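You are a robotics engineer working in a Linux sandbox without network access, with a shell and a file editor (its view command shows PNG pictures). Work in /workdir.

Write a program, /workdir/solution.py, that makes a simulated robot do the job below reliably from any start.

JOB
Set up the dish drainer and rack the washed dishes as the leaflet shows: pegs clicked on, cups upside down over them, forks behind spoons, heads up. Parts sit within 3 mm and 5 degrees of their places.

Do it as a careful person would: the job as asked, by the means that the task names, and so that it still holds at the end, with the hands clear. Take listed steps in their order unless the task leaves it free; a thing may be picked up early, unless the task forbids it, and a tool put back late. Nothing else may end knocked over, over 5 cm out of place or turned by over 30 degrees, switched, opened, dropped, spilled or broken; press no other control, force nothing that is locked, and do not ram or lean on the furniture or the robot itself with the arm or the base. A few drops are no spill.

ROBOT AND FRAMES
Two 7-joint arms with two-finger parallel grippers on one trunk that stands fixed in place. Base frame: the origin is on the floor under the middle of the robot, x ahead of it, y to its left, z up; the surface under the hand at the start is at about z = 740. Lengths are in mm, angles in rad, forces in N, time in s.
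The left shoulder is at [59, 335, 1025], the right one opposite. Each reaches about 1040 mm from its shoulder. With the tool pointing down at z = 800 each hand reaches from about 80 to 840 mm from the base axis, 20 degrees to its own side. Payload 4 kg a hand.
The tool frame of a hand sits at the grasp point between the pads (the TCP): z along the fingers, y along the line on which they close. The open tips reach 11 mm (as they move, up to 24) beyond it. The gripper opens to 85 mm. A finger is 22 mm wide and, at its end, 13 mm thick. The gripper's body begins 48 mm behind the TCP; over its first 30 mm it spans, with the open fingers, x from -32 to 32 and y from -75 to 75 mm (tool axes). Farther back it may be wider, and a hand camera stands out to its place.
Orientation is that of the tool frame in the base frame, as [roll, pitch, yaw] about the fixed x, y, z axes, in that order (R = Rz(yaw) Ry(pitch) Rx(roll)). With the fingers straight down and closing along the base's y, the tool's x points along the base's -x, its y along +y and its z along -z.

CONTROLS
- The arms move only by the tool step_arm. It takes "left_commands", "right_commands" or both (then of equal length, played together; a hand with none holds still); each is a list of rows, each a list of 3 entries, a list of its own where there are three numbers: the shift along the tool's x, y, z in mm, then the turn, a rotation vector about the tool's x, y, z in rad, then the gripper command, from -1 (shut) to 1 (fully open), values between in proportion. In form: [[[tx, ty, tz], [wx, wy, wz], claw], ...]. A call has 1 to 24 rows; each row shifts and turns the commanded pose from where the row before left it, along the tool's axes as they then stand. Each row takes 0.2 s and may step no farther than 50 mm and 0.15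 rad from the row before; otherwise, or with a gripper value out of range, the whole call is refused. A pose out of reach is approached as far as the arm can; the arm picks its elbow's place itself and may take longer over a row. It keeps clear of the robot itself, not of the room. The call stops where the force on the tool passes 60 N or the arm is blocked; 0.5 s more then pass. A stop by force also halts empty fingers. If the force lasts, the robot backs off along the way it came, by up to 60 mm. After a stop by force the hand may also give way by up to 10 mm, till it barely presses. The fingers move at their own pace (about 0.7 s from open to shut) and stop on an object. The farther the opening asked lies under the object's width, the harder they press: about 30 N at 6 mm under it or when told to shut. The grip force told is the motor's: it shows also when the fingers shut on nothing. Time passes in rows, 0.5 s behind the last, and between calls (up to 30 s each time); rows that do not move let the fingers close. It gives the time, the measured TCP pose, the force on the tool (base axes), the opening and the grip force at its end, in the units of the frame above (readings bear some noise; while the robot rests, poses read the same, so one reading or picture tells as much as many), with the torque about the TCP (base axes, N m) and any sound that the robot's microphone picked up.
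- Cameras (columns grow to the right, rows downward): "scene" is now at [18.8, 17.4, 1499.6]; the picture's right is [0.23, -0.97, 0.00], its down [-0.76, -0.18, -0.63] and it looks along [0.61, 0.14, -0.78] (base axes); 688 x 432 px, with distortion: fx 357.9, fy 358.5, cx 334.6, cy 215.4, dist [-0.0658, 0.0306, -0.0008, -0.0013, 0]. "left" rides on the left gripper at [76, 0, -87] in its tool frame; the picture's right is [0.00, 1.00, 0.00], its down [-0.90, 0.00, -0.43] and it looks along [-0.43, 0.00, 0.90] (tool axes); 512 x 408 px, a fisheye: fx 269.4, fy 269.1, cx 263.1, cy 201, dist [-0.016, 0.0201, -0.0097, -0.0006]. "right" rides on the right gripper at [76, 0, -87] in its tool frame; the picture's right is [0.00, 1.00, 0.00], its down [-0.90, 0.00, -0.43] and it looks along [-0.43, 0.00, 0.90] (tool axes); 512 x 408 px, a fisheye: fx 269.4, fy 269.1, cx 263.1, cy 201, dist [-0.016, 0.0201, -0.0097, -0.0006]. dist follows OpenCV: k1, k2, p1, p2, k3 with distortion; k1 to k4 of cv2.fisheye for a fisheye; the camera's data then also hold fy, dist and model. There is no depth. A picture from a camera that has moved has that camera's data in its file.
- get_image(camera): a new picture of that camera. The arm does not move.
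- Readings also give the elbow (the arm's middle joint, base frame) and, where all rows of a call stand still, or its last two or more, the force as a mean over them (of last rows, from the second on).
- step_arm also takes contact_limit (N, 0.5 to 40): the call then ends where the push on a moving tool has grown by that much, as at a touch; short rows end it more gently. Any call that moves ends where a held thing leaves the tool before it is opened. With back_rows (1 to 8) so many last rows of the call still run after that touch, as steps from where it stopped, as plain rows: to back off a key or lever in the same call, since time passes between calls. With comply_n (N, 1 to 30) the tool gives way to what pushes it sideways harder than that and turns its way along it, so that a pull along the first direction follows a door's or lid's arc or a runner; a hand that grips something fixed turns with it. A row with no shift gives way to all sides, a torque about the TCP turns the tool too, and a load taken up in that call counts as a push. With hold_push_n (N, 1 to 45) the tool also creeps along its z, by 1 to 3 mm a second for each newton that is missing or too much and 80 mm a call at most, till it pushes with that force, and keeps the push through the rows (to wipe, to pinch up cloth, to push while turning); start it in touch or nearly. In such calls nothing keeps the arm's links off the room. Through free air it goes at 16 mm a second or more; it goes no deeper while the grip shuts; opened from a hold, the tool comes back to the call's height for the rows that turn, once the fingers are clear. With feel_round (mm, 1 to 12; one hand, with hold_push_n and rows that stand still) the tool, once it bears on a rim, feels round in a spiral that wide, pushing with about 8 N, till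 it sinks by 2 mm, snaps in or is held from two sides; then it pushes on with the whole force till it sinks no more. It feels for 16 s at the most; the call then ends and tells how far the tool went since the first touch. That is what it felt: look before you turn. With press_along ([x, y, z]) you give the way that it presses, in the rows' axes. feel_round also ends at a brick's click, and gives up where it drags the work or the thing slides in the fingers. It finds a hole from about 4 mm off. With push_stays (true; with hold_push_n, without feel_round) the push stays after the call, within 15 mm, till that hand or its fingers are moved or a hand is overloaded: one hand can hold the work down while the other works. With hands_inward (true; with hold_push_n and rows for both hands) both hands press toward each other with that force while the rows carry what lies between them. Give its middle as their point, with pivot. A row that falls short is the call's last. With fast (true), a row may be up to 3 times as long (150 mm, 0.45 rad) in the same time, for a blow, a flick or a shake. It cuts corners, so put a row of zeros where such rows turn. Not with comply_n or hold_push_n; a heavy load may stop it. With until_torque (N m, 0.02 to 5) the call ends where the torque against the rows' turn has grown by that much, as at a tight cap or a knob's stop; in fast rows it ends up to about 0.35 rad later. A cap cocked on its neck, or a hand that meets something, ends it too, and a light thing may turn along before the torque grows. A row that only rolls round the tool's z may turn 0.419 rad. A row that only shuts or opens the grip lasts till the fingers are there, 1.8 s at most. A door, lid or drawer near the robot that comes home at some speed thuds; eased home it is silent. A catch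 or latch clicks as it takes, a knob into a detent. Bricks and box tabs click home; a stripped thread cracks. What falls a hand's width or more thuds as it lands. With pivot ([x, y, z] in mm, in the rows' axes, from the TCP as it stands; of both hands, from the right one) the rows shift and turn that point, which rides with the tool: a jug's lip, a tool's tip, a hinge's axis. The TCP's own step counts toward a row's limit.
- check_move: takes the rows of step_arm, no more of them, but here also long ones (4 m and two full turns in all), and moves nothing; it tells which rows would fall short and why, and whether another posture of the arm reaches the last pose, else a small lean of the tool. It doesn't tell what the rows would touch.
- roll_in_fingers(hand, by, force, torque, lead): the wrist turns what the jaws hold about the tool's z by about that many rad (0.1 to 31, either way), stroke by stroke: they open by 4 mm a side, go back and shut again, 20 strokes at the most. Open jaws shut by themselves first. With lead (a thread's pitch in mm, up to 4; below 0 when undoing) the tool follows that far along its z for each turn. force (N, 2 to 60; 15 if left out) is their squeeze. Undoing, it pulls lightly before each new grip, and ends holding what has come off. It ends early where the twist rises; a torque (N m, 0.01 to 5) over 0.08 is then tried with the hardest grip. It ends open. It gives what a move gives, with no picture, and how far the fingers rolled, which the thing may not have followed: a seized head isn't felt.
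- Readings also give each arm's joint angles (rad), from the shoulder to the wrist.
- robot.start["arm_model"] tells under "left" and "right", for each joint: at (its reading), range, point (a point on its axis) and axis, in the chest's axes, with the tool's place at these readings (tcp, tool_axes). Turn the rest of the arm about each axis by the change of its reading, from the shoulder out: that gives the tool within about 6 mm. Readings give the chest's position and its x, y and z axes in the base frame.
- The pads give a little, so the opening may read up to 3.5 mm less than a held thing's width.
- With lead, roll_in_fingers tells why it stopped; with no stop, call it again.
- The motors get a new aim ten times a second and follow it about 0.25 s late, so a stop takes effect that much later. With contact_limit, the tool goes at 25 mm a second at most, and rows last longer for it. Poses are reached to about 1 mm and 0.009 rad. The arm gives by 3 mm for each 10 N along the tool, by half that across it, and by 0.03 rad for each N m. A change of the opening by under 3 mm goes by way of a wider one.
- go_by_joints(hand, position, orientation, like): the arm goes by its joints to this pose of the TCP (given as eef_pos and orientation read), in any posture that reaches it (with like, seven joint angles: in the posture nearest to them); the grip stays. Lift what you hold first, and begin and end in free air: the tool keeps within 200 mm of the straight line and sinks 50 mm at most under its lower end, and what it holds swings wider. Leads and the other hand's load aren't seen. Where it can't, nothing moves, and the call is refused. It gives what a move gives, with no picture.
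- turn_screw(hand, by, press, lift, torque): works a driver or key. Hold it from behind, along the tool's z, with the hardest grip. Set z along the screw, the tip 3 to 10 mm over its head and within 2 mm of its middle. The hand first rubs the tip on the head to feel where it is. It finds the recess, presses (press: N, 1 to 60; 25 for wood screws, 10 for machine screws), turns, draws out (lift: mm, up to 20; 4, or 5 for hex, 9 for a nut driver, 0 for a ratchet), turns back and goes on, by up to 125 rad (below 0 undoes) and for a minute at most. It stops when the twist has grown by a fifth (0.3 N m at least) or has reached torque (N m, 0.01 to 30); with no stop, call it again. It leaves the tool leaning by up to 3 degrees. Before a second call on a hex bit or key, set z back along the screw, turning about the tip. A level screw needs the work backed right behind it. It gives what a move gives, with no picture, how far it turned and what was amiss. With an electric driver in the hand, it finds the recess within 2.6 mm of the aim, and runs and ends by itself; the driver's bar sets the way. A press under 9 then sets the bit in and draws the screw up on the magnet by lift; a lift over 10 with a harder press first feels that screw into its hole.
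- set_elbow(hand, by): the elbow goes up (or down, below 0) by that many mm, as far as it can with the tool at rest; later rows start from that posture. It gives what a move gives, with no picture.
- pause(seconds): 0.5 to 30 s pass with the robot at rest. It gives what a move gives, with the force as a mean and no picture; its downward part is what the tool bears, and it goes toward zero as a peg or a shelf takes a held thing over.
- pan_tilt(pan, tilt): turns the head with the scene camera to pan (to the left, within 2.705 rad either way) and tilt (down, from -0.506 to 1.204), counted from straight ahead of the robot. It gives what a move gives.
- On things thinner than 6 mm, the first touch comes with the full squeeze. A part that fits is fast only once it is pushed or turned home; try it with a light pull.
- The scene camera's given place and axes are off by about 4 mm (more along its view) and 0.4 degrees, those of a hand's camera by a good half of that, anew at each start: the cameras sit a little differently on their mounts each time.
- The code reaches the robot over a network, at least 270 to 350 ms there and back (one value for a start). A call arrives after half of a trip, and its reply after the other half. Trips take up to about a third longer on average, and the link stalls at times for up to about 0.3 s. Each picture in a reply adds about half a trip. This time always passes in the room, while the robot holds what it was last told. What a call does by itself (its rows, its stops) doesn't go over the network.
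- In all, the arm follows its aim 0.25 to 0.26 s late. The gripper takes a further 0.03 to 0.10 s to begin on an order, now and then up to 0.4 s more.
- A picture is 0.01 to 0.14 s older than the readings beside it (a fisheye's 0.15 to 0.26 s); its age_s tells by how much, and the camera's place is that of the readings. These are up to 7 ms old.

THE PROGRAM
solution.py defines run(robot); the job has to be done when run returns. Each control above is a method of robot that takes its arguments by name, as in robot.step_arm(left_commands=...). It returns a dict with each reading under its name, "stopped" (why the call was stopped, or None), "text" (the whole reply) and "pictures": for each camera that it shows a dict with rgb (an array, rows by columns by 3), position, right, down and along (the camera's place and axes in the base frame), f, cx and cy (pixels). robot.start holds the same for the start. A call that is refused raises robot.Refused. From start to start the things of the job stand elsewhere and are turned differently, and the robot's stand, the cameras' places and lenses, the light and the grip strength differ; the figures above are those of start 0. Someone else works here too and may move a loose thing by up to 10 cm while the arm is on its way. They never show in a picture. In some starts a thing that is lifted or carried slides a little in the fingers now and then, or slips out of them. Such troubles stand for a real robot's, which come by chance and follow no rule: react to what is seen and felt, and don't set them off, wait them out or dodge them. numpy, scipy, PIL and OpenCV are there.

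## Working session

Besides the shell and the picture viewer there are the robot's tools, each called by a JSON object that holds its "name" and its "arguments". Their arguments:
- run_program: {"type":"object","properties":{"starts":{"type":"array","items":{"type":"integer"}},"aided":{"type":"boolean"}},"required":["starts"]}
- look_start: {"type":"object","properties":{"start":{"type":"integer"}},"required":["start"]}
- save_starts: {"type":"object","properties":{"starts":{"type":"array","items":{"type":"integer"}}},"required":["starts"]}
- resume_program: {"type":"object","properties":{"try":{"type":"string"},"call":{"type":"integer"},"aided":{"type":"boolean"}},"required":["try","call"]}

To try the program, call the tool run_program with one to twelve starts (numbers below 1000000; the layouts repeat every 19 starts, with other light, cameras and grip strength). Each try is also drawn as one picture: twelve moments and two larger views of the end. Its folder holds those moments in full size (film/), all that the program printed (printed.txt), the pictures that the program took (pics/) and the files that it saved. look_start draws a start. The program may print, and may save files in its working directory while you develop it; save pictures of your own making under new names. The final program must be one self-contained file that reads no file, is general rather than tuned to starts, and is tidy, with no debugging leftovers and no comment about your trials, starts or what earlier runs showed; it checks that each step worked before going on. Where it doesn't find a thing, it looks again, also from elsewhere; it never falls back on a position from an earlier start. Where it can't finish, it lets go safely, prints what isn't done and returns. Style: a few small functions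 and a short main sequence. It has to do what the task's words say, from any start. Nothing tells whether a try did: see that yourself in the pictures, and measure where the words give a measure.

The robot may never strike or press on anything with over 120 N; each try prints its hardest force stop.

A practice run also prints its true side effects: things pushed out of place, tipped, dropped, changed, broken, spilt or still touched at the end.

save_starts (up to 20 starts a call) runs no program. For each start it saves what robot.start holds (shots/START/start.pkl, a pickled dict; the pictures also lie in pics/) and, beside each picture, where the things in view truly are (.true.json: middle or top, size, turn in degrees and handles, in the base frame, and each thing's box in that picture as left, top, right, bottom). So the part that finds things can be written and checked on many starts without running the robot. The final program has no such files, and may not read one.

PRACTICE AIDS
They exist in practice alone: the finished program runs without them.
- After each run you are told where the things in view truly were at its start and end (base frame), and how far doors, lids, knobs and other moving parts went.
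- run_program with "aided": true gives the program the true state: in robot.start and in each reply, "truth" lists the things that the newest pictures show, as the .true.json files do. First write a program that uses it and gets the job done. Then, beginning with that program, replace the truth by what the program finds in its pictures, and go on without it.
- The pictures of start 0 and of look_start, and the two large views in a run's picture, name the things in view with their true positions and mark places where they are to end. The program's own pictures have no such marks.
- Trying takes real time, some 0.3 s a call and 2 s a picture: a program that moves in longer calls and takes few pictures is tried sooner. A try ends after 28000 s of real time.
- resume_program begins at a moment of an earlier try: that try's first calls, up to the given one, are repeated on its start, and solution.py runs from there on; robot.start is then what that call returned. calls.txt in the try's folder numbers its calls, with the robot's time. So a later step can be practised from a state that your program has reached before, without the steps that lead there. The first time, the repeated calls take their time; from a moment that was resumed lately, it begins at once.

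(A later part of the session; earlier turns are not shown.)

```bash
cd /workdir && cat src/a_geometry.py src/b_models.py
```

```text
"""Sets up the dish drainer and racks the dishes in the order of the leaflet.

Every thing is a small geometric model. The head camera finds the models on the table, the
hand cameras fit them exactly (on the table, in the fingers and in their places), and a planner
picks grasps that are in reach and clear of the other things. Lengths are in mm, angles in degrees
(joints in rad), poses are 4 x 4 matrices in the base frame.
"""
import contextlib
import functools
import itertools
from dataclasses import dataclass, field, replace

import cv2
import numpy as np
from scipy.ndimage import gaussian_filter
from scipy.optimize import least_squares
from scipy.spatial import ConvexHull
from scipy.spatial.transform import Rotation

TABLE = 740.0
inv = np.linalg.inv
norm = np.linalg.norm


class Trouble(Exception):
    """A step did not go as planned."""


# ---------------------------------------------------------------- poses

def shift(x=0.0, y=0.0, z=0.0):
    pose = np.eye(4)
    pose[:3, 3] = x, y, z
    return pose


def twist(vector):
    """The pose of a shift (first three entries) and a rotation vector in degrees (last three)."""
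    pose = shift(*vector[:3])
    pose[:3, :3] = cv2.Rodrigues(np.radians(np.array(vector[3:], float)))[0]
    return pose


def untwist(pose):
    return np.r_[pose[:3, 3], Rotation.from_matrix(pose[:3, :3]).as_rotvec(degrees=True)]


def turn(x=0.0, y=0.0, z=0.0):
    return twist([0, 0, 0, x, y, z])


def moved(pose, points):
    return np.asarray(points, float) @ pose[:3, :3].T + pose[:3, 3]


def gap(first, second):
    """Distance and angle between two poses."""
    vector = untwist(inv(first) @ second)
    return norm(vector[:3]), norm(vector[3:])


def between(first, second, share):
    return first @ twist(share * untwist(inv(first) @ second))


def heading(pose):
    return np.degrees(np.arctan2(-pose[0, 1], pose[1, 1]))


def ramp(values, low, high):
    return np.clip((values - low) / (high - low), 0, 1)


# ---------------------------------------------------------------- shapes

def box(xs, ys, zs):
    return np.array(list(itertools.product(xs, ys, zs)), float)


def ring(radius, z, x=0.0, y=0.0, count=24):
    angles = np.linspace(0, 2 * np.pi, count, endpoint=False)
    return np.c_[x + radius * np.cos(angles), y + radius * np.sin(angles), np.full(count, z)]


def cone(r0, z0, r1, z1, x=0.0, y=0.0):
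    count = 8 if max(r0, r1) < 6 else 20
    return np.r_[ring(r0, z0, x, y, count), ring(r1, z1, x, y, count)]


def loop(points):
    return list(zip(points, np.roll(points, -1, axis=0)))


def rectangle(xs, ys, z):
    return loop([(xs[0], ys[0], z), (xs[1], ys[0], z), (xs[1], ys[1], z), (xs[0], ys[1], z)])


def box_edges(xs, ys, zs):
    uprights = [((x, y, zs[0]), (x, y, zs[1])) for x in xs for y in ys]
    return rectangle(xs, ys, zs[0]) + rectangle(xs, ys, zs[1]) + uprights


class Shape:
    """Convex solids, with what a camera sees of them: straight lines, the flanks of upright cones
    (r0, z0, r1, z1, x, y), and level rims (radius, z, normals) that show where just one normal faces the eye."""

    def __init__(self, solids, lines=(), flanks=(), rims=()):
        self.solids = [np.asarray(solid, float) for solid in solids]
        self.hulls = [ConvexHull(solid) for solid in self.solids]
        self.planes = [np.unique(hull.equations.round(5), axis=0) for hull in self.hulls]
        self.lines, self.flanks, self.rims = lines, flanks, rims
        self.corners = np.concatenate(self.solids)
        self.low, self.high = self.corners.min(0), self.corners.max(0)
        self.middle = (self.low + self.high) / 2
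        self.radius = norm(self.corners - self.middle, axis=1).max()

    def skin(self):
        """Points all over the surface."""
        points = []
        for hull in self.hulls:
            spacing = np.clip(hull.area ** 0.5 / 12, 5, 18)
            for a, b, c in hull.points[hull.simplices]:
                steps = int(max(norm(b - a), norm(c - a), norm(c - b)) / spacing) + 1
                i, j = np.triu_indices(steps + 1)
                points.append(a + np.outer(i, b - a) / steps + np.outer(steps - j, c - a) / steps)
        points = np.concatenate(points)
        return points[np.unique((points / 4).round(), axis=0, return_index=True)[1]]

    def distances(self, points):
        """The distances of the points from the solids, negative inside."""
        return np.min([(points @ planes[:, :3].T + planes[:, 3]).max(1) for planes in self.planes], axis=0)

    def distance(self, points, limit=60.0):
        """The least of the distances, or the limit."""
        points = points[((points > self.low - limit) & (points < self.high + limit)).all(1)]
        return min(limit, self.distances(points).min()) if len(points) else limit

    def hides(self, points, eye, margin):
        """Which of the points lie behind a solid, grown by margin, as seen from the eye."""
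        hidden = np.zeros(len(points), bool)
        for planes in self.planes:
            height = points @ planes[:, :3].T + planes[:, 3] - margin
            rate = (eye - points) @ planes[:, :3].T + 1e-9
            enter = np.where(rate < 0, -height / rate, 0).max(1).clip(0)
            leave = np.where(rate > 0, -height / rate, 1).min(1).clip(None, 0.85)
            hidden |= enter < leave
        return hidden

    def edges(self, eye, spacing):
        """Points on the edges that show from the eye, and the edges' directions there."""
        lines = list(self.lines)
        for r0, z0, r1, z1, x, y in self.flanks:
            slope = (r1 - r0) / (z1 - z0)
            cosine = (r0 + slope * (eye[2] - z0)) / max(np.hypot(eye[0] - x, eye[1] - y), 1e-6)
            for side in (-1, 1) if abs(cosine) < 1 else ():
                angle = np.arctan2(eye[1] - y, eye[0] - x) + side * np.arccos(cosine)
                out = np.array([np.cos(angle), np.sin(angle), 0])
                lines.append([(x, y, z0) + r0 * out, (x, y, z1) + r1 * out])
        for radius, z, normals in self.rims:
            circle = ring(radius, z, count=72)
            facing = np.c_[circle[:, :2] @ eye[:2] / radius - radius, eye[2] - circle[:, 2]] @ np.transpose(normals) > 0
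            lines += list(itertools.compress(loop(circle), facing.sum(1) == 1))
        lines = np.array(lines, float)
        spans = lines[:, 1] - lines[:, 0]
        lengths = norm(spans, axis=1)
        marks = np.arange(spacing / 2, lengths.sum(), spacing)
        index = np.searchsorted(lengths.cumsum(), marks)
        directions = spans[index] / lengths[index, None]
        points = lines[index, 1] - directions * (lengths.cumsum()[index] - marks)[:, None]
        shown = ~self.hides(points, eye, -0.4)
        return points[shown], directions[shown]


class Assembly(Shape):
    """Parts, each a (shape, pose), that move as one."""

    def __init__(self, parts):
        super().__init__([moved(pose, solid) for shape, pose in parts for solid in shape.solids])
        self.parts = parts

    def edges(self, eye, spacing):
        found = [(pose, *shape.edges(moved(inv(pose), eye), spacing)) for shape, pose in self.parts]
        points = np.concatenate([moved(pose, points) for pose, points, _ in found])
        directions = np.concatenate([directions @ pose[:3, :3].T for pose, _, directions in found])
        shown = ~self.hides(points, eye, -0.4)
        return points[shown], directions[shown]


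# ---------------------------------------------------------------- the things
# The drainer's frame has its origin on the table under its middle, x to the back and y to the left.

FLOOR = 8.0
STUDS = [(-66.0, y) for y in (120, 40, -40, -120)]
STUD_TOP = 17.0
RACK_PLACE = shift(48, 74, FLOOR)
HOLDER_PLACE = shift(48, -86, FLOOR)
DOWELS = [(x, y) for x in (-32, 32) for y in (-64, -32, 0, 32, 64)]
CELLS = [(x, y) for x in (13.75, -13.75) for y in (34.3, 0, -34.3)]


def walls(xs, ys, top, thick=3):
    return ([box((x - thick * (x == xs[1]), x + thick * (x == xs[0])), ys, (0, top)) for x in xs]
            + [box(xs, (y - thick * (y == ys[1]), y + thick * (y == ys[0])), (0, top)) for y in ys])


def drainer_shape():
    tall, low = ((14.6, 81.4), (-143.6, -28.4), 23), ((5.5, 90.5), (-2.5, 150.5), 12)
    solids = [box((-110, 110), (-165, 165), (0, FLOOR))] + walls((-110, 110), (-165, 165), 18)
    solids += walls(*tall) + walls(*low) + [cone(4, FLOOR, 4, STUD_TOP, x, y) for x, y in STUDS]
    rim = [((x, -153, 18), (x, 153, 18)) for x in (-110, 110)] + [((-98, y, 18), (98, y, 18)) for y in (-165, 165)]
    studs = [line for x, y in STUDS for line in loop(ring(4, STUD_TOP, x, y))]
    return Shape(solids, rim + studs + rectangle(*tall))


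def leaflet_shape():
    outline = loop([(0, -210, 4), (0, 210, 4), (153, 210, 264), (153, -210, 264)])
    return Shape([np.r_[box((0, 170), (-210, 210), (0,)), box((153, 170), (-210, 210), (264,))]], outline)


def rest_shape():
    rails = [box((x, x + 10), (-127, 127), (0, 14)) for x in (-72, 0)]
    return Shape(rails + [box((-62, 0), (y, y + 10), (0, 10)) for y in (-126, 116)])


def rack_shape():
    bars = [((x - 6, x + 6), (-72, 72), (0, 12)) for x in (-32, 32)]
    bars += [((-26, 26), (y - 6, y + 6), (0, 12)) for y in (-66, 66)]
    dowels = [(2.5, 12, 2.5, 76, x, y) for x, y in DOWELS]
    lines = rectangle((-38, 38), (-72, 72), 12) + rectangle((-26, 26), (-60, 60), 12)
    return Shape([box(*bar) for bar in bars] + [cone(*dowel) for dowel in dowels], lines, dowels)


def holder_shape():
    outside = (-29, 29), (-53, 53), (0, 78)
    mouths = [line for x, y in CELLS for line in rectangle((x - 12.3, x + 12.3), (y - 15.7, y + 15.7), 78)]
    return Shape([box(*outside)], box_edges(*outside) + mouths)


def round_shape(profile, circles=()):
    """A turned shape from its profile of (radius, height); the circles show as edges besides its outline."""
    flanks = [(*low, *high, 0, 0) for low, high in zip(profile, profile[1:])]
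    normals = [(0, -1)] + [(z1 - z0, r0 - r1) for r0, z0, r1, z1, _, _ in flanks] + [(0, 1)]
    rims = [(*corner, normals[i:i + 2]) for i, corner in enumerate(profile)]
    lines = [line for circle in circles for line in loop(ring(*circle, count=72))]
    return Shape([cone(*flank) for flank in flanks], lines, flanks, rims)


def cutlery_shape(head, outline):
    """The handle's end is the origin; z runs up to the head and y across the width."""
    handle = (-4, 4), (-5.7, 5.7), (0, 93)
    neck = [((0, y, 95), (0, y, 113)) for y in (-3, 3)]
    slab = np.r_[[(x, y, z) for x in (-1.5, 1.5) for _, y, z in head]]
    solids = [box(*handle), box((-1.5, 1.5), (-3, 3), (93, 114)), slab]
    return Shape(solids, box_edges(*handle) + neck + outline)


def fork_shape():
    sides = [[(0, s * 3, 113.5), (0, s * 10.5, 120.5), (0, s * 10.5, 128), (0, s * 9.3, 155)] for s in (-1, 1)]
    outline = [line for side in sides for line in zip(side, side[1:])]
    outline += [((0, y + s * 1.4, 129), (0, y + s * 0.7, 155)) for y in (-2.9, 2.9) for s in (-1, 1)]
    return cutlery_shape(sides[0] + sides[1], outline)


def spoon_shape():
    bowl = [(0, 13 * y, 134.5 + 20.5 * z) for y, z, _ in ring(1, 0)]
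    return cutlery_shape(bowl, loop(bowl))


def plate_shape():
    inner, outer = ring(49, 12.5, count=16), ring(64.5, 20.5, count=16)
    sectors = np.stack([inner, outer, np.roll(inner, 1, 0), np.roll(outer, 1, 0)], 1)
    solids = [cone(40, 0, 49, 14)] + [np.r_[sector, sector + (0, 0, 1.5)] for sector in sectors]
    return Shape(solids, rims=[(62, 20.6, [(-1, 1)]), (64.5, 23, [(1, -1)])])


@dataclass(eq=False)
class Kind:
    """A sort of thing. Stances are the ways it stands ready, mishaps the ways it may lie after a fall;
    each is a pose over the table with the range of headings to look for."""
    name: str
    count: int
    colour: str
    shape: Shape
    stances: list
    mishaps: list = field(default_factory=list)


UPRIGHT = np.eye(4)
ROUND, HALF_TURN, FULL_TURN = (0, 1), (-90, 90), (-180, 180)
FLAT = shift(-77.5, 0, 4) @ turn(y=90)
CUP_OVER = shift(z=72) @ turn(x=180)
ON_REST = shift(z=14) @ FLAT
DRAINER = Kind('drainer', 1, 'grey', drainer_shape(), [(UPRIGHT, (-48, 49))])
LEAFLET = Kind('leaflet', 1, 'pale', leaflet_shape(), [])
REST = Kind('cutlery rest', 1, 'beech', rest_shape(), [])
PLATE = Kind('plate', 4, 'white', plate_shape(), [(UPRIGHT, ROUND)])
CUP = Kind('cup', 4, 'blue', round_shape([(21.2, 0), (23.2, 2.8), (28.9, 72)], [(21.2, 0), (25.9, 72)]),
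           [(UPRIGHT, ROUND), (CUP_OVER, ROUND)], [(shift(-36, 0, 22) @ turn(y=84.8), FULL_TURN)])
HOLDER = Kind('cutlery holder', 1, 'pale', holder_shape(), [(UPRIGHT, HALF_TURN)])
FORK = Kind('fork', 3, 'pale', fork_shape(), [(ON_REST, (-45, 46))], [(FLAT, FULL_TURN)])
SPOON = Kind('spoon', 3, 'pale', spoon_shape(), FORK.stances, FORK.mishaps)
CUTLERY = [FORK, SPOON]
PEG = Kind('peg', 4, 'pale', round_shape([(11, 0), (9.6, 12), (8, 12.7), (6.3, 54), (3.1, 60)], [(8, 12.7)]),
           [(UPRIGHT, ROUND)], [(shift(-27, 0, 11) @ turn(y=95), FULL_TURN)])
RACK = Kind('plate rack', 1, 'beech', rack_shape(), [(UPRIGHT, HALF_TURN)])
TURNED = [PLATE, CUP, PEG]


@dataclass(eq=False)
class Thing:
    """grain is the size of a pixel in the best picture of the thing."""
    kind: Kind
    pose: np.ndarray
    placed: bool = False
    grain: float = np.inf
    fallen: bool = False

    @property
    def middle(self):
        return moved(self.pose, self.kind.shape.middle)


def finger_tip(opening):
    """How far the finger tips reach beyond the TCP."""
    return np.sqrt(57.15 ** 2 - (opening / 2 - 5.5) ** 2) - 33.0


@functools.lru_cache(maxsize=None)
def hand_shape(*openings):
    """The gripper with its camera and wrist in the tool frame, with fingers at each of the openings."""
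    solids = [np.r_[box((-20, 20), (-13, 13), (-48,)), box((-32, 32), (-41, 41), (-78, -95))],
              cone(38, -150, 38, -95), cone(42, -310, 42, -150), box((-57, -35), (-18, 18), (-120, -81)),
              box((35, 98), (-18, 18), (-117, -89)), box((30, 83), (-48, 48), (-173, -147))]
    for opening, side in itertools.product(openings, (-1, 1)):
        tip, half = finger_tip(opening), opening / 2
        knuckle = np.interp(opening, [0, 40, 85], [55, 60, 61]), np.interp(opening, [0, 40, 85], [-63, -73, -87])

        def plate(width, *corners):
            return [(x, side * y, z) for x in (-width, width) for y, z in corners]
        solids += [plate(11, (half, tip), (half + 9.5, tip), (half + 13, tip - 6), (half + 13, tip - 38),
                         (half, tip - 38)),
                   plate(17, (half + 2, tip - 38), (half + 13, tip - 30), (half + 37, tip - 33),
                         (knuckle[0] + 7, knuckle[1]), (knuckle[0], knuckle[1] - 7), (8, -80))]
    return Shape(solids)
```

```bash
cd /workdir && cat src/c_vision.py
```

```text
# ---------------------------------------------------------------- seeing

PLANAR = np.array([1, 1, 0, 0, 0, 1])
CUBE = 4.0
WORK_AREA = np.mgrid[150:1101:20, -700:801:20, 740:741].reshape(3, -1).T.astype(float)


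def sample(image, pixels):
    pixels = np.asarray(pixels, np.float32)
    return cv2.remap(image, pixels[..., 0], pixels[..., 1], cv2.INTER_LINEAR, borderMode=cv2.BORDER_REPLICATE)


def camera_pose(data):
    return np.r_[np.transpose([data['right'], data['down'], data['along'], data['position']]), [[0, 0, 0, 1]]]


class Picture:
    """A camera's picture with its pose; hand is the (shape, pose) of the gripper that blocks its view."""

    def __init__(self, data, pose, hand=None):
        self.data, self.pose, self.hand = data, pose, hand
        self.size = np.array(data['rgb'].shape[1::-1])
        rgb = cv2.GaussianBlur(data['rgb'].astype(np.float32), (0, 0), 0.7) + 4
        red, green, blue = rgb.transpose(2, 0, 1)
        light = rgb.mean(2)
        warm, yellow = np.log(red / blue), np.log(green / np.sqrt(red * blue))
        wood = self.wood_colour(np.dstack([warm, yellow, light]))
        self.cool, self.yellow, self.light = wood[0] - warm, yellow - wood[1], light / wood[2]
        self.level = cv2.GaussianBlur(light, (0, 0), 3) + 20
        whiteness = np.maximum(np.minimum(red, blue), 0.65 * wood[2])
        self.channels = np.dstack([light, light * self.cool, light * self.yellow.clip(-0.01), whiteness])

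    def wood_colour(self, colours):
        pixels = self.project(WORK_AREA[(np.abs(WORK_AREA[:, :2] - (620, 50)) < (300, 480)).all(1)])
        seen = sample(colours, pixels[self.inside(pixels)][None])[0] if self.inside(pixels).any() else colours[0]
        wood = seen[(seen[:, 0] > 0.4) & (seen[:, 2] > 40)]
        return np.median(wood, axis=0) if len(wood) > 15 else np.array([0.58, 0.05, 110])

    @property
    def eye(self):
        return self.pose[:3, 3]

    def project(self, points, pose=None):
        x, y, z = np.moveaxis(moved(inv(self.pose if pose is None else pose), points), -1, 0)
        k = self.data['dist']
        if self.data['model'] == 'fisheye':
            radius = np.hypot(x, y) + 1e-9
            angle = np.arctan2(radius, z)
            scale = angle * np.polyval([k[3], k[2], k[1], k[0], 1], np.minimum(angle * angle, 1.7)) / radius
            u, v = x * scale, y * scale
        else:
            x, y = x / np.maximum(z, 1), y / np.maximum(z, 1)
            square = np.minimum(x * x + y * y, 2.5)
            scale = np.polyval([k[4], k[1], k[0], 1], square)
            u = x * scale + 2 * k[2] * x * y + k[3] * (square + 2 * x * x)
            v = y * scale + 2 * k[3] * x * y + k[2] * (square + 2 * y * y)
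        return np.stack([u * self.data['f'] + self.data['cx'], v * self.data['fy'] + self.data['cy']], -1)

    def point_at(self, pixel, near):
        """The point at the height of near that shows at the pixel."""
        point = np.array(near, float)
        for _ in range(3):
            at, *steps = self.project(point + [[0, 0, 0], [1, 0, 0], [0, 1, 0]])
            point[:2] += np.linalg.lstsq((steps - at).T, pixel - at, rcond=None)[0]
        return point

    def inside(self, pixels, border=4):
        within = ((pixels > border) & (pixels < self.size - 1 - border)).all(-1)
        if self.data['model'] == 'fisheye':
            within &= norm(pixels - (self.data['cx'], self.data['cy']), axis=-1) < 0.98 * self.data['f']
        return within

    def pixel_size(self, point):
        return norm(point - self.eye) / self.data['f']

    def colour_map(self, colour):
        """How well each pixel, from 0 to 1, has the colour of a kind of thing."""
        if colour == 'beech':
            return ramp(self.yellow, 0.006, 0.022)
        foreign = ramp(self.cool, 0.12, 0.3)
        grey = ramp(self.cool, 0.6, 0.65) * ramp(-self.light, -1.6, -1.35)
        return {'foreign': foreign,
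                'grey': grey * ramp(-self.cool, -0.9, -0.8) * ramp(self.light, 0.3, 0.5),
                'pale': foreign * (1 - grey) * ramp(self.light, 0.4, 0.6) * ramp(-self.cool, -0.9, -0.75),
                'white': foreign * ramp(self.light, 1.0, 1.4),
                'blue': np.maximum(ramp(self.cool, 0.75, 0.9), 0.8 * foreign * ramp(-self.light, -1.0, -0.8))
                * ramp(self.light, 0.25, 0.4)}[colour]

    @functools.lru_cache(maxsize=4)
    def contrast(self, colour):
        """The channels in which the edges of a thing of that colour stand out."""
        return self.channels * np.float32({'beech': [1, 0.7, 9, 0], 'white': [0, 0, 0, 1.3]}.get(colour, [0.7, 1, 0, 0]))

    @functools.lru_cache(maxsize=4)
    def gradients(self, colour):
        smooth = cv2.GaussianBlur(self.contrast(colour), (0, 0), 1.2)
        dy, dx = (part / self.level[..., None] for part in np.gradient(smooth, axis=(0, 1)))
        return np.dstack([(dx * dx).sum(2), 2 * (dx * dy).sum(2), (dy * dy).sum(2)])

    def edginess(self, points, normals, colour):
        """For each row of points: how well they lie on edges that run across the normals."""
        tensor, (nx, ny) = sample(self.gradients(colour), self.project(points)), normals.T
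        slope = np.sqrt((tensor * np.c_[nx * nx, nx * ny, ny * ny]).sum(2).clip(0))
        return (slope / (slope + 0.06)).mean(1)

    def silhouette(self, shape, pose):
        mask = np.zeros(self.size[::-1], np.uint8)
        corners = moved(pose, shape.corners)
        pixels = np.c_[self.project(corners).clip(-2000, 2000) * 16, (corners - self.eye) @ self.pose[:3, 2]].astype(np.int32)
        for solid in np.split(pixels, np.cumsum([len(solid) for solid in shape.solids])[:-1]):
            if solid[:, 2].min() > 0:
                cv2.fillConvexPoly(mask, cv2.convexHull(solid[:, :2].copy()), 1, shift=4)
        return mask

    def outline(self, shape, pose, others=(), spacing=2.5):
        """The model's edge points in view, their normals in the picture, and the share that is in view."""
        size = self.pixel_size(moved(pose, shape.middle))
        points, directions = shape.edges(moved(inv(pose), self.eye), spacing * size)
        if shape is CUP.shape and pose[2, 2] > 0.9:  # its lower wall mirrors the table and has no edge
            points, directions = points[points[:, 2] > 40], directions[points[:, 2] > 40]
        points, directions = moved(pose, points), directions @ pose[:3, :3].T
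        pixels = self.project(points)
        shown = self.inside(pixels)
        for other, where in [(thing.kind.shape, thing.pose) for thing in others]:
            towards, to_other = moved(pose, shape.middle) - self.eye, moved(where, other.middle) - self.eye
            nearest = towards * np.clip(to_other @ towards / (towards @ towards), 0, 1)
            if norm(to_other - nearest) < other.radius + shape.radius:
                shown &= ~other.hides(moved(inv(where), points), moved(inv(where), self.eye), -0.4)
        if self.hand:
            shown &= ~self.hand[0].hides(moved(inv(self.hand[1]), points), moved(inv(self.hand[1]), self.eye), 1.5)
        tangents = self.project(points + directions) - pixels
        shown &= norm(tangents, axis=1) * size > 0.2
        normals = tangents[:, ::-1] * (1, -1) / (norm(tangents, axis=1, keepdims=True) + 1e-9)
        return points[shown], normals[shown], shown.mean() if len(shown) else 0.0

    def nearest_edges(self, pixels, normals, colour, reach):
        """How far along its normal each pixel lies from an edge, and how distinct that edge is."""
        steps = np.arange(-reach - 1, reach + 1.1, 0.5)
        profile = sample(self.contrast(colour), pixels[:, None] + steps[:, None] * normals[:, None])
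        slope = norm(profile[:, 2:] - profile[:, :-2], axis=2) / sample(self.level, pixels[:, None])
        left, centre, right = slope[:, :-2], slope[:, 1:-1], slope[:, 2:]
        merit = np.sqrt(centre) * ((centre >= left) & (centre >= right)) * np.exp(-(steps[2:-2] / reach) ** 2)
        best = np.arange(len(pixels)), merit.argmax(1)
        fine = 0.25 * (left - right)[best] / np.minimum((left + right - 2 * centre)[best], -1e-6)
        return steps[2:-2][best[1]] + fine.clip(-0.5, 0.5), ramp(centre[best], 0.025, 0.07) * (merit[best] > 0)


@dataclass
class Fit:
    pose: np.ndarray
    match: float
    in_view: float


def nudged(pose, frame, vector):
    return frame @ twist(vector) @ inv(frame) @ pose


def search(picture, kind, start, frame, spans, others):
    """The pose on a grid around start (spans along and about the frame's axes) that lies best on edges."""
    points, normals, _ = picture.outline(kind.shape, start, others, 4)
    if len(points) < 8:
        return start
    keep = np.linspace(0, len(points) - 1, min(len(points), 140)).astype(int)
    local = moved(inv(frame), points[keep])
    step = 1.6 * picture.pixel_size(points.mean(0))
    steps = np.r_[[step] * 3, [np.degrees(step / norm(local, axis=1).mean())] * 3]
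    axes = [np.linspace(-span, span, 2 * int(min(span / size + 0.6, 14)) + 1) if span > size / 2 else [0.0]
            for span, size in zip(spans, steps)]
    offsets = np.array(list(itertools.product(*axes[:3])))
    best = -1, None
    for angles in itertools.product(*axes[3:]):
        places = moved(frame, moved(turn(*angles), local) + offsets[:, None])
        distance = norm(np.c_[offsets, np.tile(angles, (len(offsets), 1))] / np.maximum(spans, 1e-6), axis=1)
        scores = picture.edginess(places, normals[keep], kind.colour) - 0.015 * distance ** 2
        if scores.max() > best[0]:
            best = scores.max(), np.r_[offsets[scores.argmax()], angles]
    return nudged(start, frame, best[1])


def edge_misses(picture, kind, points, normals, frame, reach):
    """The points' distances from edges, how distinct these are, and how the distances change as the frame moves."""
    pixels = picture.project(points)
    rates = [((picture.project(moved(nudged(np.eye(4), frame, 0.1 * axis), points)) - pixels) * normals).sum(1) * 10
             for axis in np.eye(6)]
    return *picture.nearest_edges(pixels, normals, kind.colour, reach), np.transpose(rates)


def refine(pictures, kind, pose, frame, slack, others):
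    """Pulls the model onto the nearest edges; slack tells how freely it moves in each of the frame's axes."""
    total, stiffness = np.zeros(6), 1 / np.maximum(slack, 1e-4) ** 2
    for reach in (4, 3, 2, 2, 1.5, 1.5):
        outlines = [picture.outline(kind.shape, pose, others) for picture in pictures]
        misses = [edge_misses(picture, kind, points, normals, frame, reach)
                  for picture, (points, normals, _) in zip(pictures, outlines) if len(points) >= 8]
        if not misses:
            return Fit(pose, 0.0, 0.0)
        offsets, strength, rates = map(np.concatenate, zip(*misses))
        step = np.zeros(6)
        for _ in range(4):
            weights = min(1, 20 * len(misses) / len(rates)) * strength / (1 + ((offsets - rates @ step) / (0.3 * reach)) ** 2)
            step = np.linalg.solve(rates.T * weights @ rates + np.diag(stiffness),
                                   rates.T * weights @ offsets - stiffness * total)
        total += step
        pose = nudged(pose, frame, step)
    match = (strength * ramp(-np.abs(offsets), -1.5, -0.8)).mean()
    return Fit(pose, match, np.mean([in_view for _, _, in_view in outlines]))


def track(picture, kind, pose, frame, spans, others):
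    """Fits a thing that is expected at the pose, but may have moved within the spans."""
    stayed = refine([picture], kind, pose, frame, spans / 40, others)
    start = search(picture, kind, pose, frame, spans * (spans > 1), others)
    slid = refine([picture], kind, start, frame, spans / 3, others)
    return slid if slid.match * min(slid.in_view / max(stayed.in_view, 0.01), 1) > stayed.match + 0.12 else stayed


def is_round(kind, pose):
    return kind in TURNED and abs(pose[2, 2]) > 0.95


def fit_standing(picture, kind, start, others, reach=12, angle=5):
    """Fits a thing that rests on a level surface."""
    frame = shift(*moved(start, kind.shape.middle))
    spans = PLANAR * np.repeat([reach, 0 if is_round(kind, start) else angle], 3)
    return refine([picture], kind, search(picture, kind, start, frame, spans, others), frame, spans, others)


def best_reading(picture, kind, pose, others, reach, angle):
    """The best fit, and its kind, for a standing thing. From afar a fork looks like a spoon, and a cup alike both ways up."""
    readings = [(other, pose) for other in CUTLERY] if kind in CUTLERY else [(kind, pose)]
    if kind is CUP and is_round(kind, pose):
        readings.append((kind, pose @ CUP_OVER))
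    fits = [(fit_standing(picture, kind, pose, others, reach, angle), kind) for kind, pose in readings]
    return max(fits, key=lambda item: item[0].match)


def blobs(picture, kind, stances, wanted, unwanted):
    """Poses at which the kind's silhouette covers wanted pixels, with few unwanted ones round it."""
    found = []
    for (stance, headings), (x, y) in itertools.product(stances, WORK_AREA[(WORK_AREA[:, :2] % 120 < 20).all(1), :2]):
        middle = moved(stance, kind.shape.middle)
        centre = np.array([x, y, TABLE]) + middle
        half = int(min(80 / picture.pixel_size(centre), 150))
        u, v = picture.project(centre).round().astype(int)
        window = wanted[max(v - half, 0):max(v + half, 0), max(u - half, 0):max(u + half, 0)]
        if window.sum() * picture.pixel_size(centre) ** 2 < 0.3 * kind.shape.radius ** 2:
            continue
        for yaw in np.arange(*headings, np.clip(900 // kind.shape.radius, 6, 20)):
            pose = shift(*centre) @ turn(z=yaw) @ shift(*-middle) @ stance
            scores = cover_scores(picture.silhouette(kind.shape, pose), wanted, unwanted, half)
            peaks = (scores > 0.3) & (scores == cv2.dilate(scores, np.ones((5, 5))))
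            found += [(scores[row, column], pose, centre, (column - half, row - half))
                      for row, column in zip(*np.nonzero(peaks))]
    for _, pose, centre, offset in sorted(found, key=lambda item: -item[0]):
        yield shift(*(picture.point_at(picture.project(centre) + offset, centre) - centre)) @ pose


def cover_scores(mask, wanted, unwanted, half=0):
    """How well the mask covers a blob, for all shifts by up to half pixels."""
    around = cv2.dilate(mask, np.ones((7, 7), np.uint8))
    u, v, width, height = cv2.boundingRect(around)
    if mask.sum() < 12:
        return np.zeros((2 * half + 1, 2 * half + 1), np.float32)
    scores = 0
    for image, kernel, sign in ((wanted, mask, 1), (unwanted, around - mask, -1)):
        kernel = kernel[v:v + height, u:u + width].astype(np.float32)
        patch = cv2.getRectSubPix(image, (width + 2 * half, height + 2 * half), (u + (width - 1) / 2, v + (height - 1) / 2))
        scores = scores + sign * cv2.matchTemplate(patch, kernel / max(kernel.sum(), 1), cv2.TM_CCORR)
    return scores


def overlap(first, second):
    points = moved(inv(first.pose) @ second.pose, second.kind.shape.skin)
    return first.kind.shape.distance(points) < -3.5 and not (first.kind is HOLDER and second.kind in CUTLERY)


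def missing(group, things):
    return sum(kind.count for kind in group) - sum(thing.kind in group for thing in things)


def find_things(picture, kinds, things, mishaps=False):
    """Adds to things those of the kinds that are missing from it and show in the picture."""
    for group in kinds:
        colour = group[0].colour
        wanted = picture.colour_map(colour)
        unwanted = picture.colour_map(colour if colour == 'beech' else 'foreign')

        def explain(thing):
            unexplained = 1 - cv2.dilate(picture.silhouette(thing.kind.shape, thing.pose), np.ones((3, 3)))
            unwanted[:] *= unexplained
            if thing.kind is not DRAINER:
                wanted[:] *= unexplained
            elif colour == 'blue':
                wanted[:] *= np.maximum(unexplained, picture.cool > 0.8)

        if not missing(group, things):
            continue
        for thing in things:
            explain(thing)
        lead, tried = group[0], []
        for pose in blobs(picture, lead, lead.stances + lead.mishaps * mishaps, wanted, unwanted):
            if not missing(group, things) or len(tried) > 12 * len(group):
                break
            if any(gap(pose, old)[0] < 12 and gap(pose, old)[1] < 20 for old in tried):
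                continue
            if cover_scores(picture.silhouette(lead.shape, pose), wanted, unwanted).item() < 0.3:
                continue
            tried.append(pose)
            fit, kind = best_reading(picture, lead, pose, things, 8, 6)
            thing = Thing(kind, fit.pose)
            if fit.match > 0.5 and fit.in_view > 0.4 and not any(overlap(old, thing) for old in things):
                things.append(thing)
                explain(thing)


def coloured_space(pictures, colour, things, origin):
    """For a block of cubes over the table: how well each shows the colour, not from known things, in all pictures."""
    points = np.moveaxis(np.mgrid[:100, :100, :40], 0, -1) * CUBE + origin
    space = np.ones(points.shape[:3])
    for picture in pictures:
        image = picture.colour_map(colour)
        for shape, pose in [(thing.kind.shape, thing.pose) for thing in things if thing.kind is not DRAINER] + [picture.hand]:
            image[cv2.dilate(picture.silhouette(shape, pose), np.ones((3, 3))) > 0] = 0.3
        pixels = picture.project(points).reshape(100, -1, 2)
        shown = np.where(picture.inside(pixels), sample(cv2.GaussianBlur(image, (0, 0), 1.2), pixels), 0.3)
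        space *= 0.1 + 0.9 * shown.reshape(space.shape)
    return space ** (1.5 / len(pictures))


def climb(poses, points, score, sizes):
    """Moves each pose at random, by steps of the given sizes, wherever that raises the score of its points."""
    random, middle = np.random.default_rng(0), points.mean(0)
    radius, best = norm(points - middle, axis=1).mean(), np.full(len(poses), -np.inf)
    for size in np.r_[0, sizes]:
        trials, steps = poses.copy(), size * random.normal(size=(2, len(poses), 3))
        trials[:, :3, :3] = Rotation.from_rotvec(steps[0] / radius).as_matrix() @ poses[:, :3, :3]
        trials[:, :3, 3] += (poses - trials)[:, :3, :3] @ middle + steps[1]
        scores = score(points @ trials[:, :3, :3].transpose(0, 2, 1) + trials[:, None, :3, 3])
        poses, best = np.where((scores > best)[:, None, None], trials, poses), np.maximum(scores, best)
    return poses[np.argsort(-best)]


def rough_poses(pictures, kind, point, things):
    """Different poses, round the point and turned any way, in which the kind just fills a space that has its colour."""
    origin, shape = np.array([point[0] - 50 * CUBE, point[1] - 50 * CUBE, TABLE]), kind.shape
    space, random = coloured_space(pictures, kind.colour, things, origin), np.random.default_rng(0)
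    floored, around = np.pad(space, 2), random.uniform(shape.low - 9, shape.high + 9, (9000, 3))
    points = np.r_[random.choice(shape.skin, 100), random.choice(around[np.abs(shape.distances(around) - 7) < 2], 100)]
    weights = np.repeat([1, -0.8], 100)

    def filling(places):
        index = ((places - origin) / CUBE + 2.5).astype(int).clip(0, np.array(floored.shape) - 1)
        return floored[index[..., 0], index[..., 1], index[..., 2]] @ weights

    odds = ((space - gaussian_filter(space, shape.radius / 3 / CUBE, mode='nearest')).clip(0) ** 3).ravel() + 1e-9
    seeds = origin + CUBE * np.transpose(np.unravel_index(random.choice(space.size, 15000, p=odds / odds.sum()), space.shape))
    poses = np.tile(np.eye(4), (len(seeds), 1, 1))
    poses[:, :3, :3] = Rotation.random(len(seeds), 0).as_matrix()
    poses[:, :3, 3] = seeds - np.einsum('nij,nj->ni', poses[:, :3, :3], random.choice(shape.skin, len(seeds)))
    poses = climb(climb(poses, points, filling, [])[:400], points, filling, np.geomspace(shape.radius / 8, 0.7, 200))
    found, ends = [], np.outer([shape.low[2], shape.high[2]], (0, 0, 1))
    for pose in poses:
        if not any(norm(moved(pose, ends) - moved(old, ends), axis=1).max() < 8 + shape.radius / 10 and
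                   (kind in TURNED or abs(pose[:3, 1] @ old[:3, 1]) > 0.9) for old in found):
            found.append(pose)
            yield pose


def settled(kind, pose, leeway=2):
    """The pose rolled level about the thing's own axis, and put exactly into a stance that it is nearly in."""
    if kind in TURNED + CUTLERY:
        pose = pose @ turn(z=np.degrees(np.arctan2(-pose[2, 1], -pose[2, 0])))
    middle = shift(*kind.shape.middle)
    for stance, _ in kind.stances + kind.mishaps:
        guess = turn(z=heading(pose) - heading(stance)) @ stance
        guess = shift(*(pose @ middle - guess @ middle)[:2, 3], TABLE) @ guess
        distance, angle = gap(guess @ middle, pose @ middle)
        if distance < leeway and angle < 2 * leeway:
            return guess
    return pose


def fit_freely(pictures, kind, pose, others):
    """Fits a thing in all its six freedoms to pictures from several sides."""
    pose = settled(kind, pose)
    views = [(picture, *picture.outline(kind.shape, pose, others, 7)[:2]) for picture in pictures]
    views = [view for view in views if len(view[1]) > 4]

    def edginess(places):
        parts = np.split(places, np.cumsum([len(points) for _, points, _ in views]), axis=1)
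        return sum(picture.edginess(part, normals, kind.colour) for (picture, _, normals), part in zip(views, parts))

    if len(views) < 2:
        return Fit(pose, 0.0, 0.0)
    points = moved(inv(pose), np.concatenate([points for _, points, _ in views]))
    pose = settled(kind, climb(np.tile(pose, (30, 1, 1)), points, edginess, np.geomspace(3, 0.5, 40))[0])
    return refine(pictures, kind, pose, shift(*moved(pose, kind.shape.middle)), np.full(6, 10), others)


def find_fallen(pictures, kinds, point, things):
    """The thing of one of the kinds that rests round the point in whatever way, or None."""
    def merit(item):
        return item[0].match * item[0].in_view ** 0.3

    rough = itertools.islice(rough_poses(pictures, kinds[0], point, things), 12)
    fits = sorted([(fit_freely(pictures, kind, pose, things), kind) for pose in rough for kind in kinds], key=merit)
    fits += [(fit_freely(pictures, kind, settled(kind, fit.pose, leeway), things), kind)
             for fit, _ in fits[-4:] for kind in kinds for leeway in (2, 10)]
    for fit, kind in sorted(fits, key=merit, reverse=True):
        thing = Thing(kind, settled(kind, fit.pose), grain=1.0, fallen=True)
        if fit.match > 0.6 and fit.in_view > 0.3 and -3.5 < clearance([(kind.shape, thing.pose)], things) < 5:
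            return thing
    return None


def find_leaflet(picture, drainer):
    """The leaflet stands behind the drainer."""
    start = shift(*drainer.pose[:3, 3]) @ shift(210, 40)
    start = search(picture, LEAFLET, start, start, PLANAR * np.repeat([95, 18], 3), [])
    return fit_standing(picture, LEAFLET, start, [], 12, 3)


def stud_spot(picture, point):
    """The middle of the bright stud top that shows near the point, or None."""
    pixel, half = picture.project(point), int(9 / picture.pixel_size(point)) + 2
    for _ in range(2):
        if not picture.inside(pixel, half + 1):
            return None
        u, v = np.mgrid[-half:half + 1, -half:half + 1] + pixel.round().astype(int)[:, None, None]
        patch = picture.data['rgb'][v, u].mean(2)
        floor = np.median(patch)
        if patch.max() < 1.35 * floor:
            return None
        weights = ramp((patch - floor) / (patch.max() - floor), 0.5, 0.8)
        pixel = np.array([np.average(u, weights=weights), np.average(v, weights=weights)])
    return pixel if patch.min() > 0.45 * floor else None


def stud_spots(picture, drainer):
    """Pairs of a stud's top in the drainer's frame and its pixel."""
    pose = fit_standing(picture, DRAINER, drainer.pose, [], 25, 3).pose
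    tops = [np.array([x, y, STUD_TOP]) for x, y in STUDS]
    spots = [(top, stud_spot(picture, moved(pose, top))) for top in tops]
    return [(top, pixel) for top, pixel in spots if pixel is not None]
```

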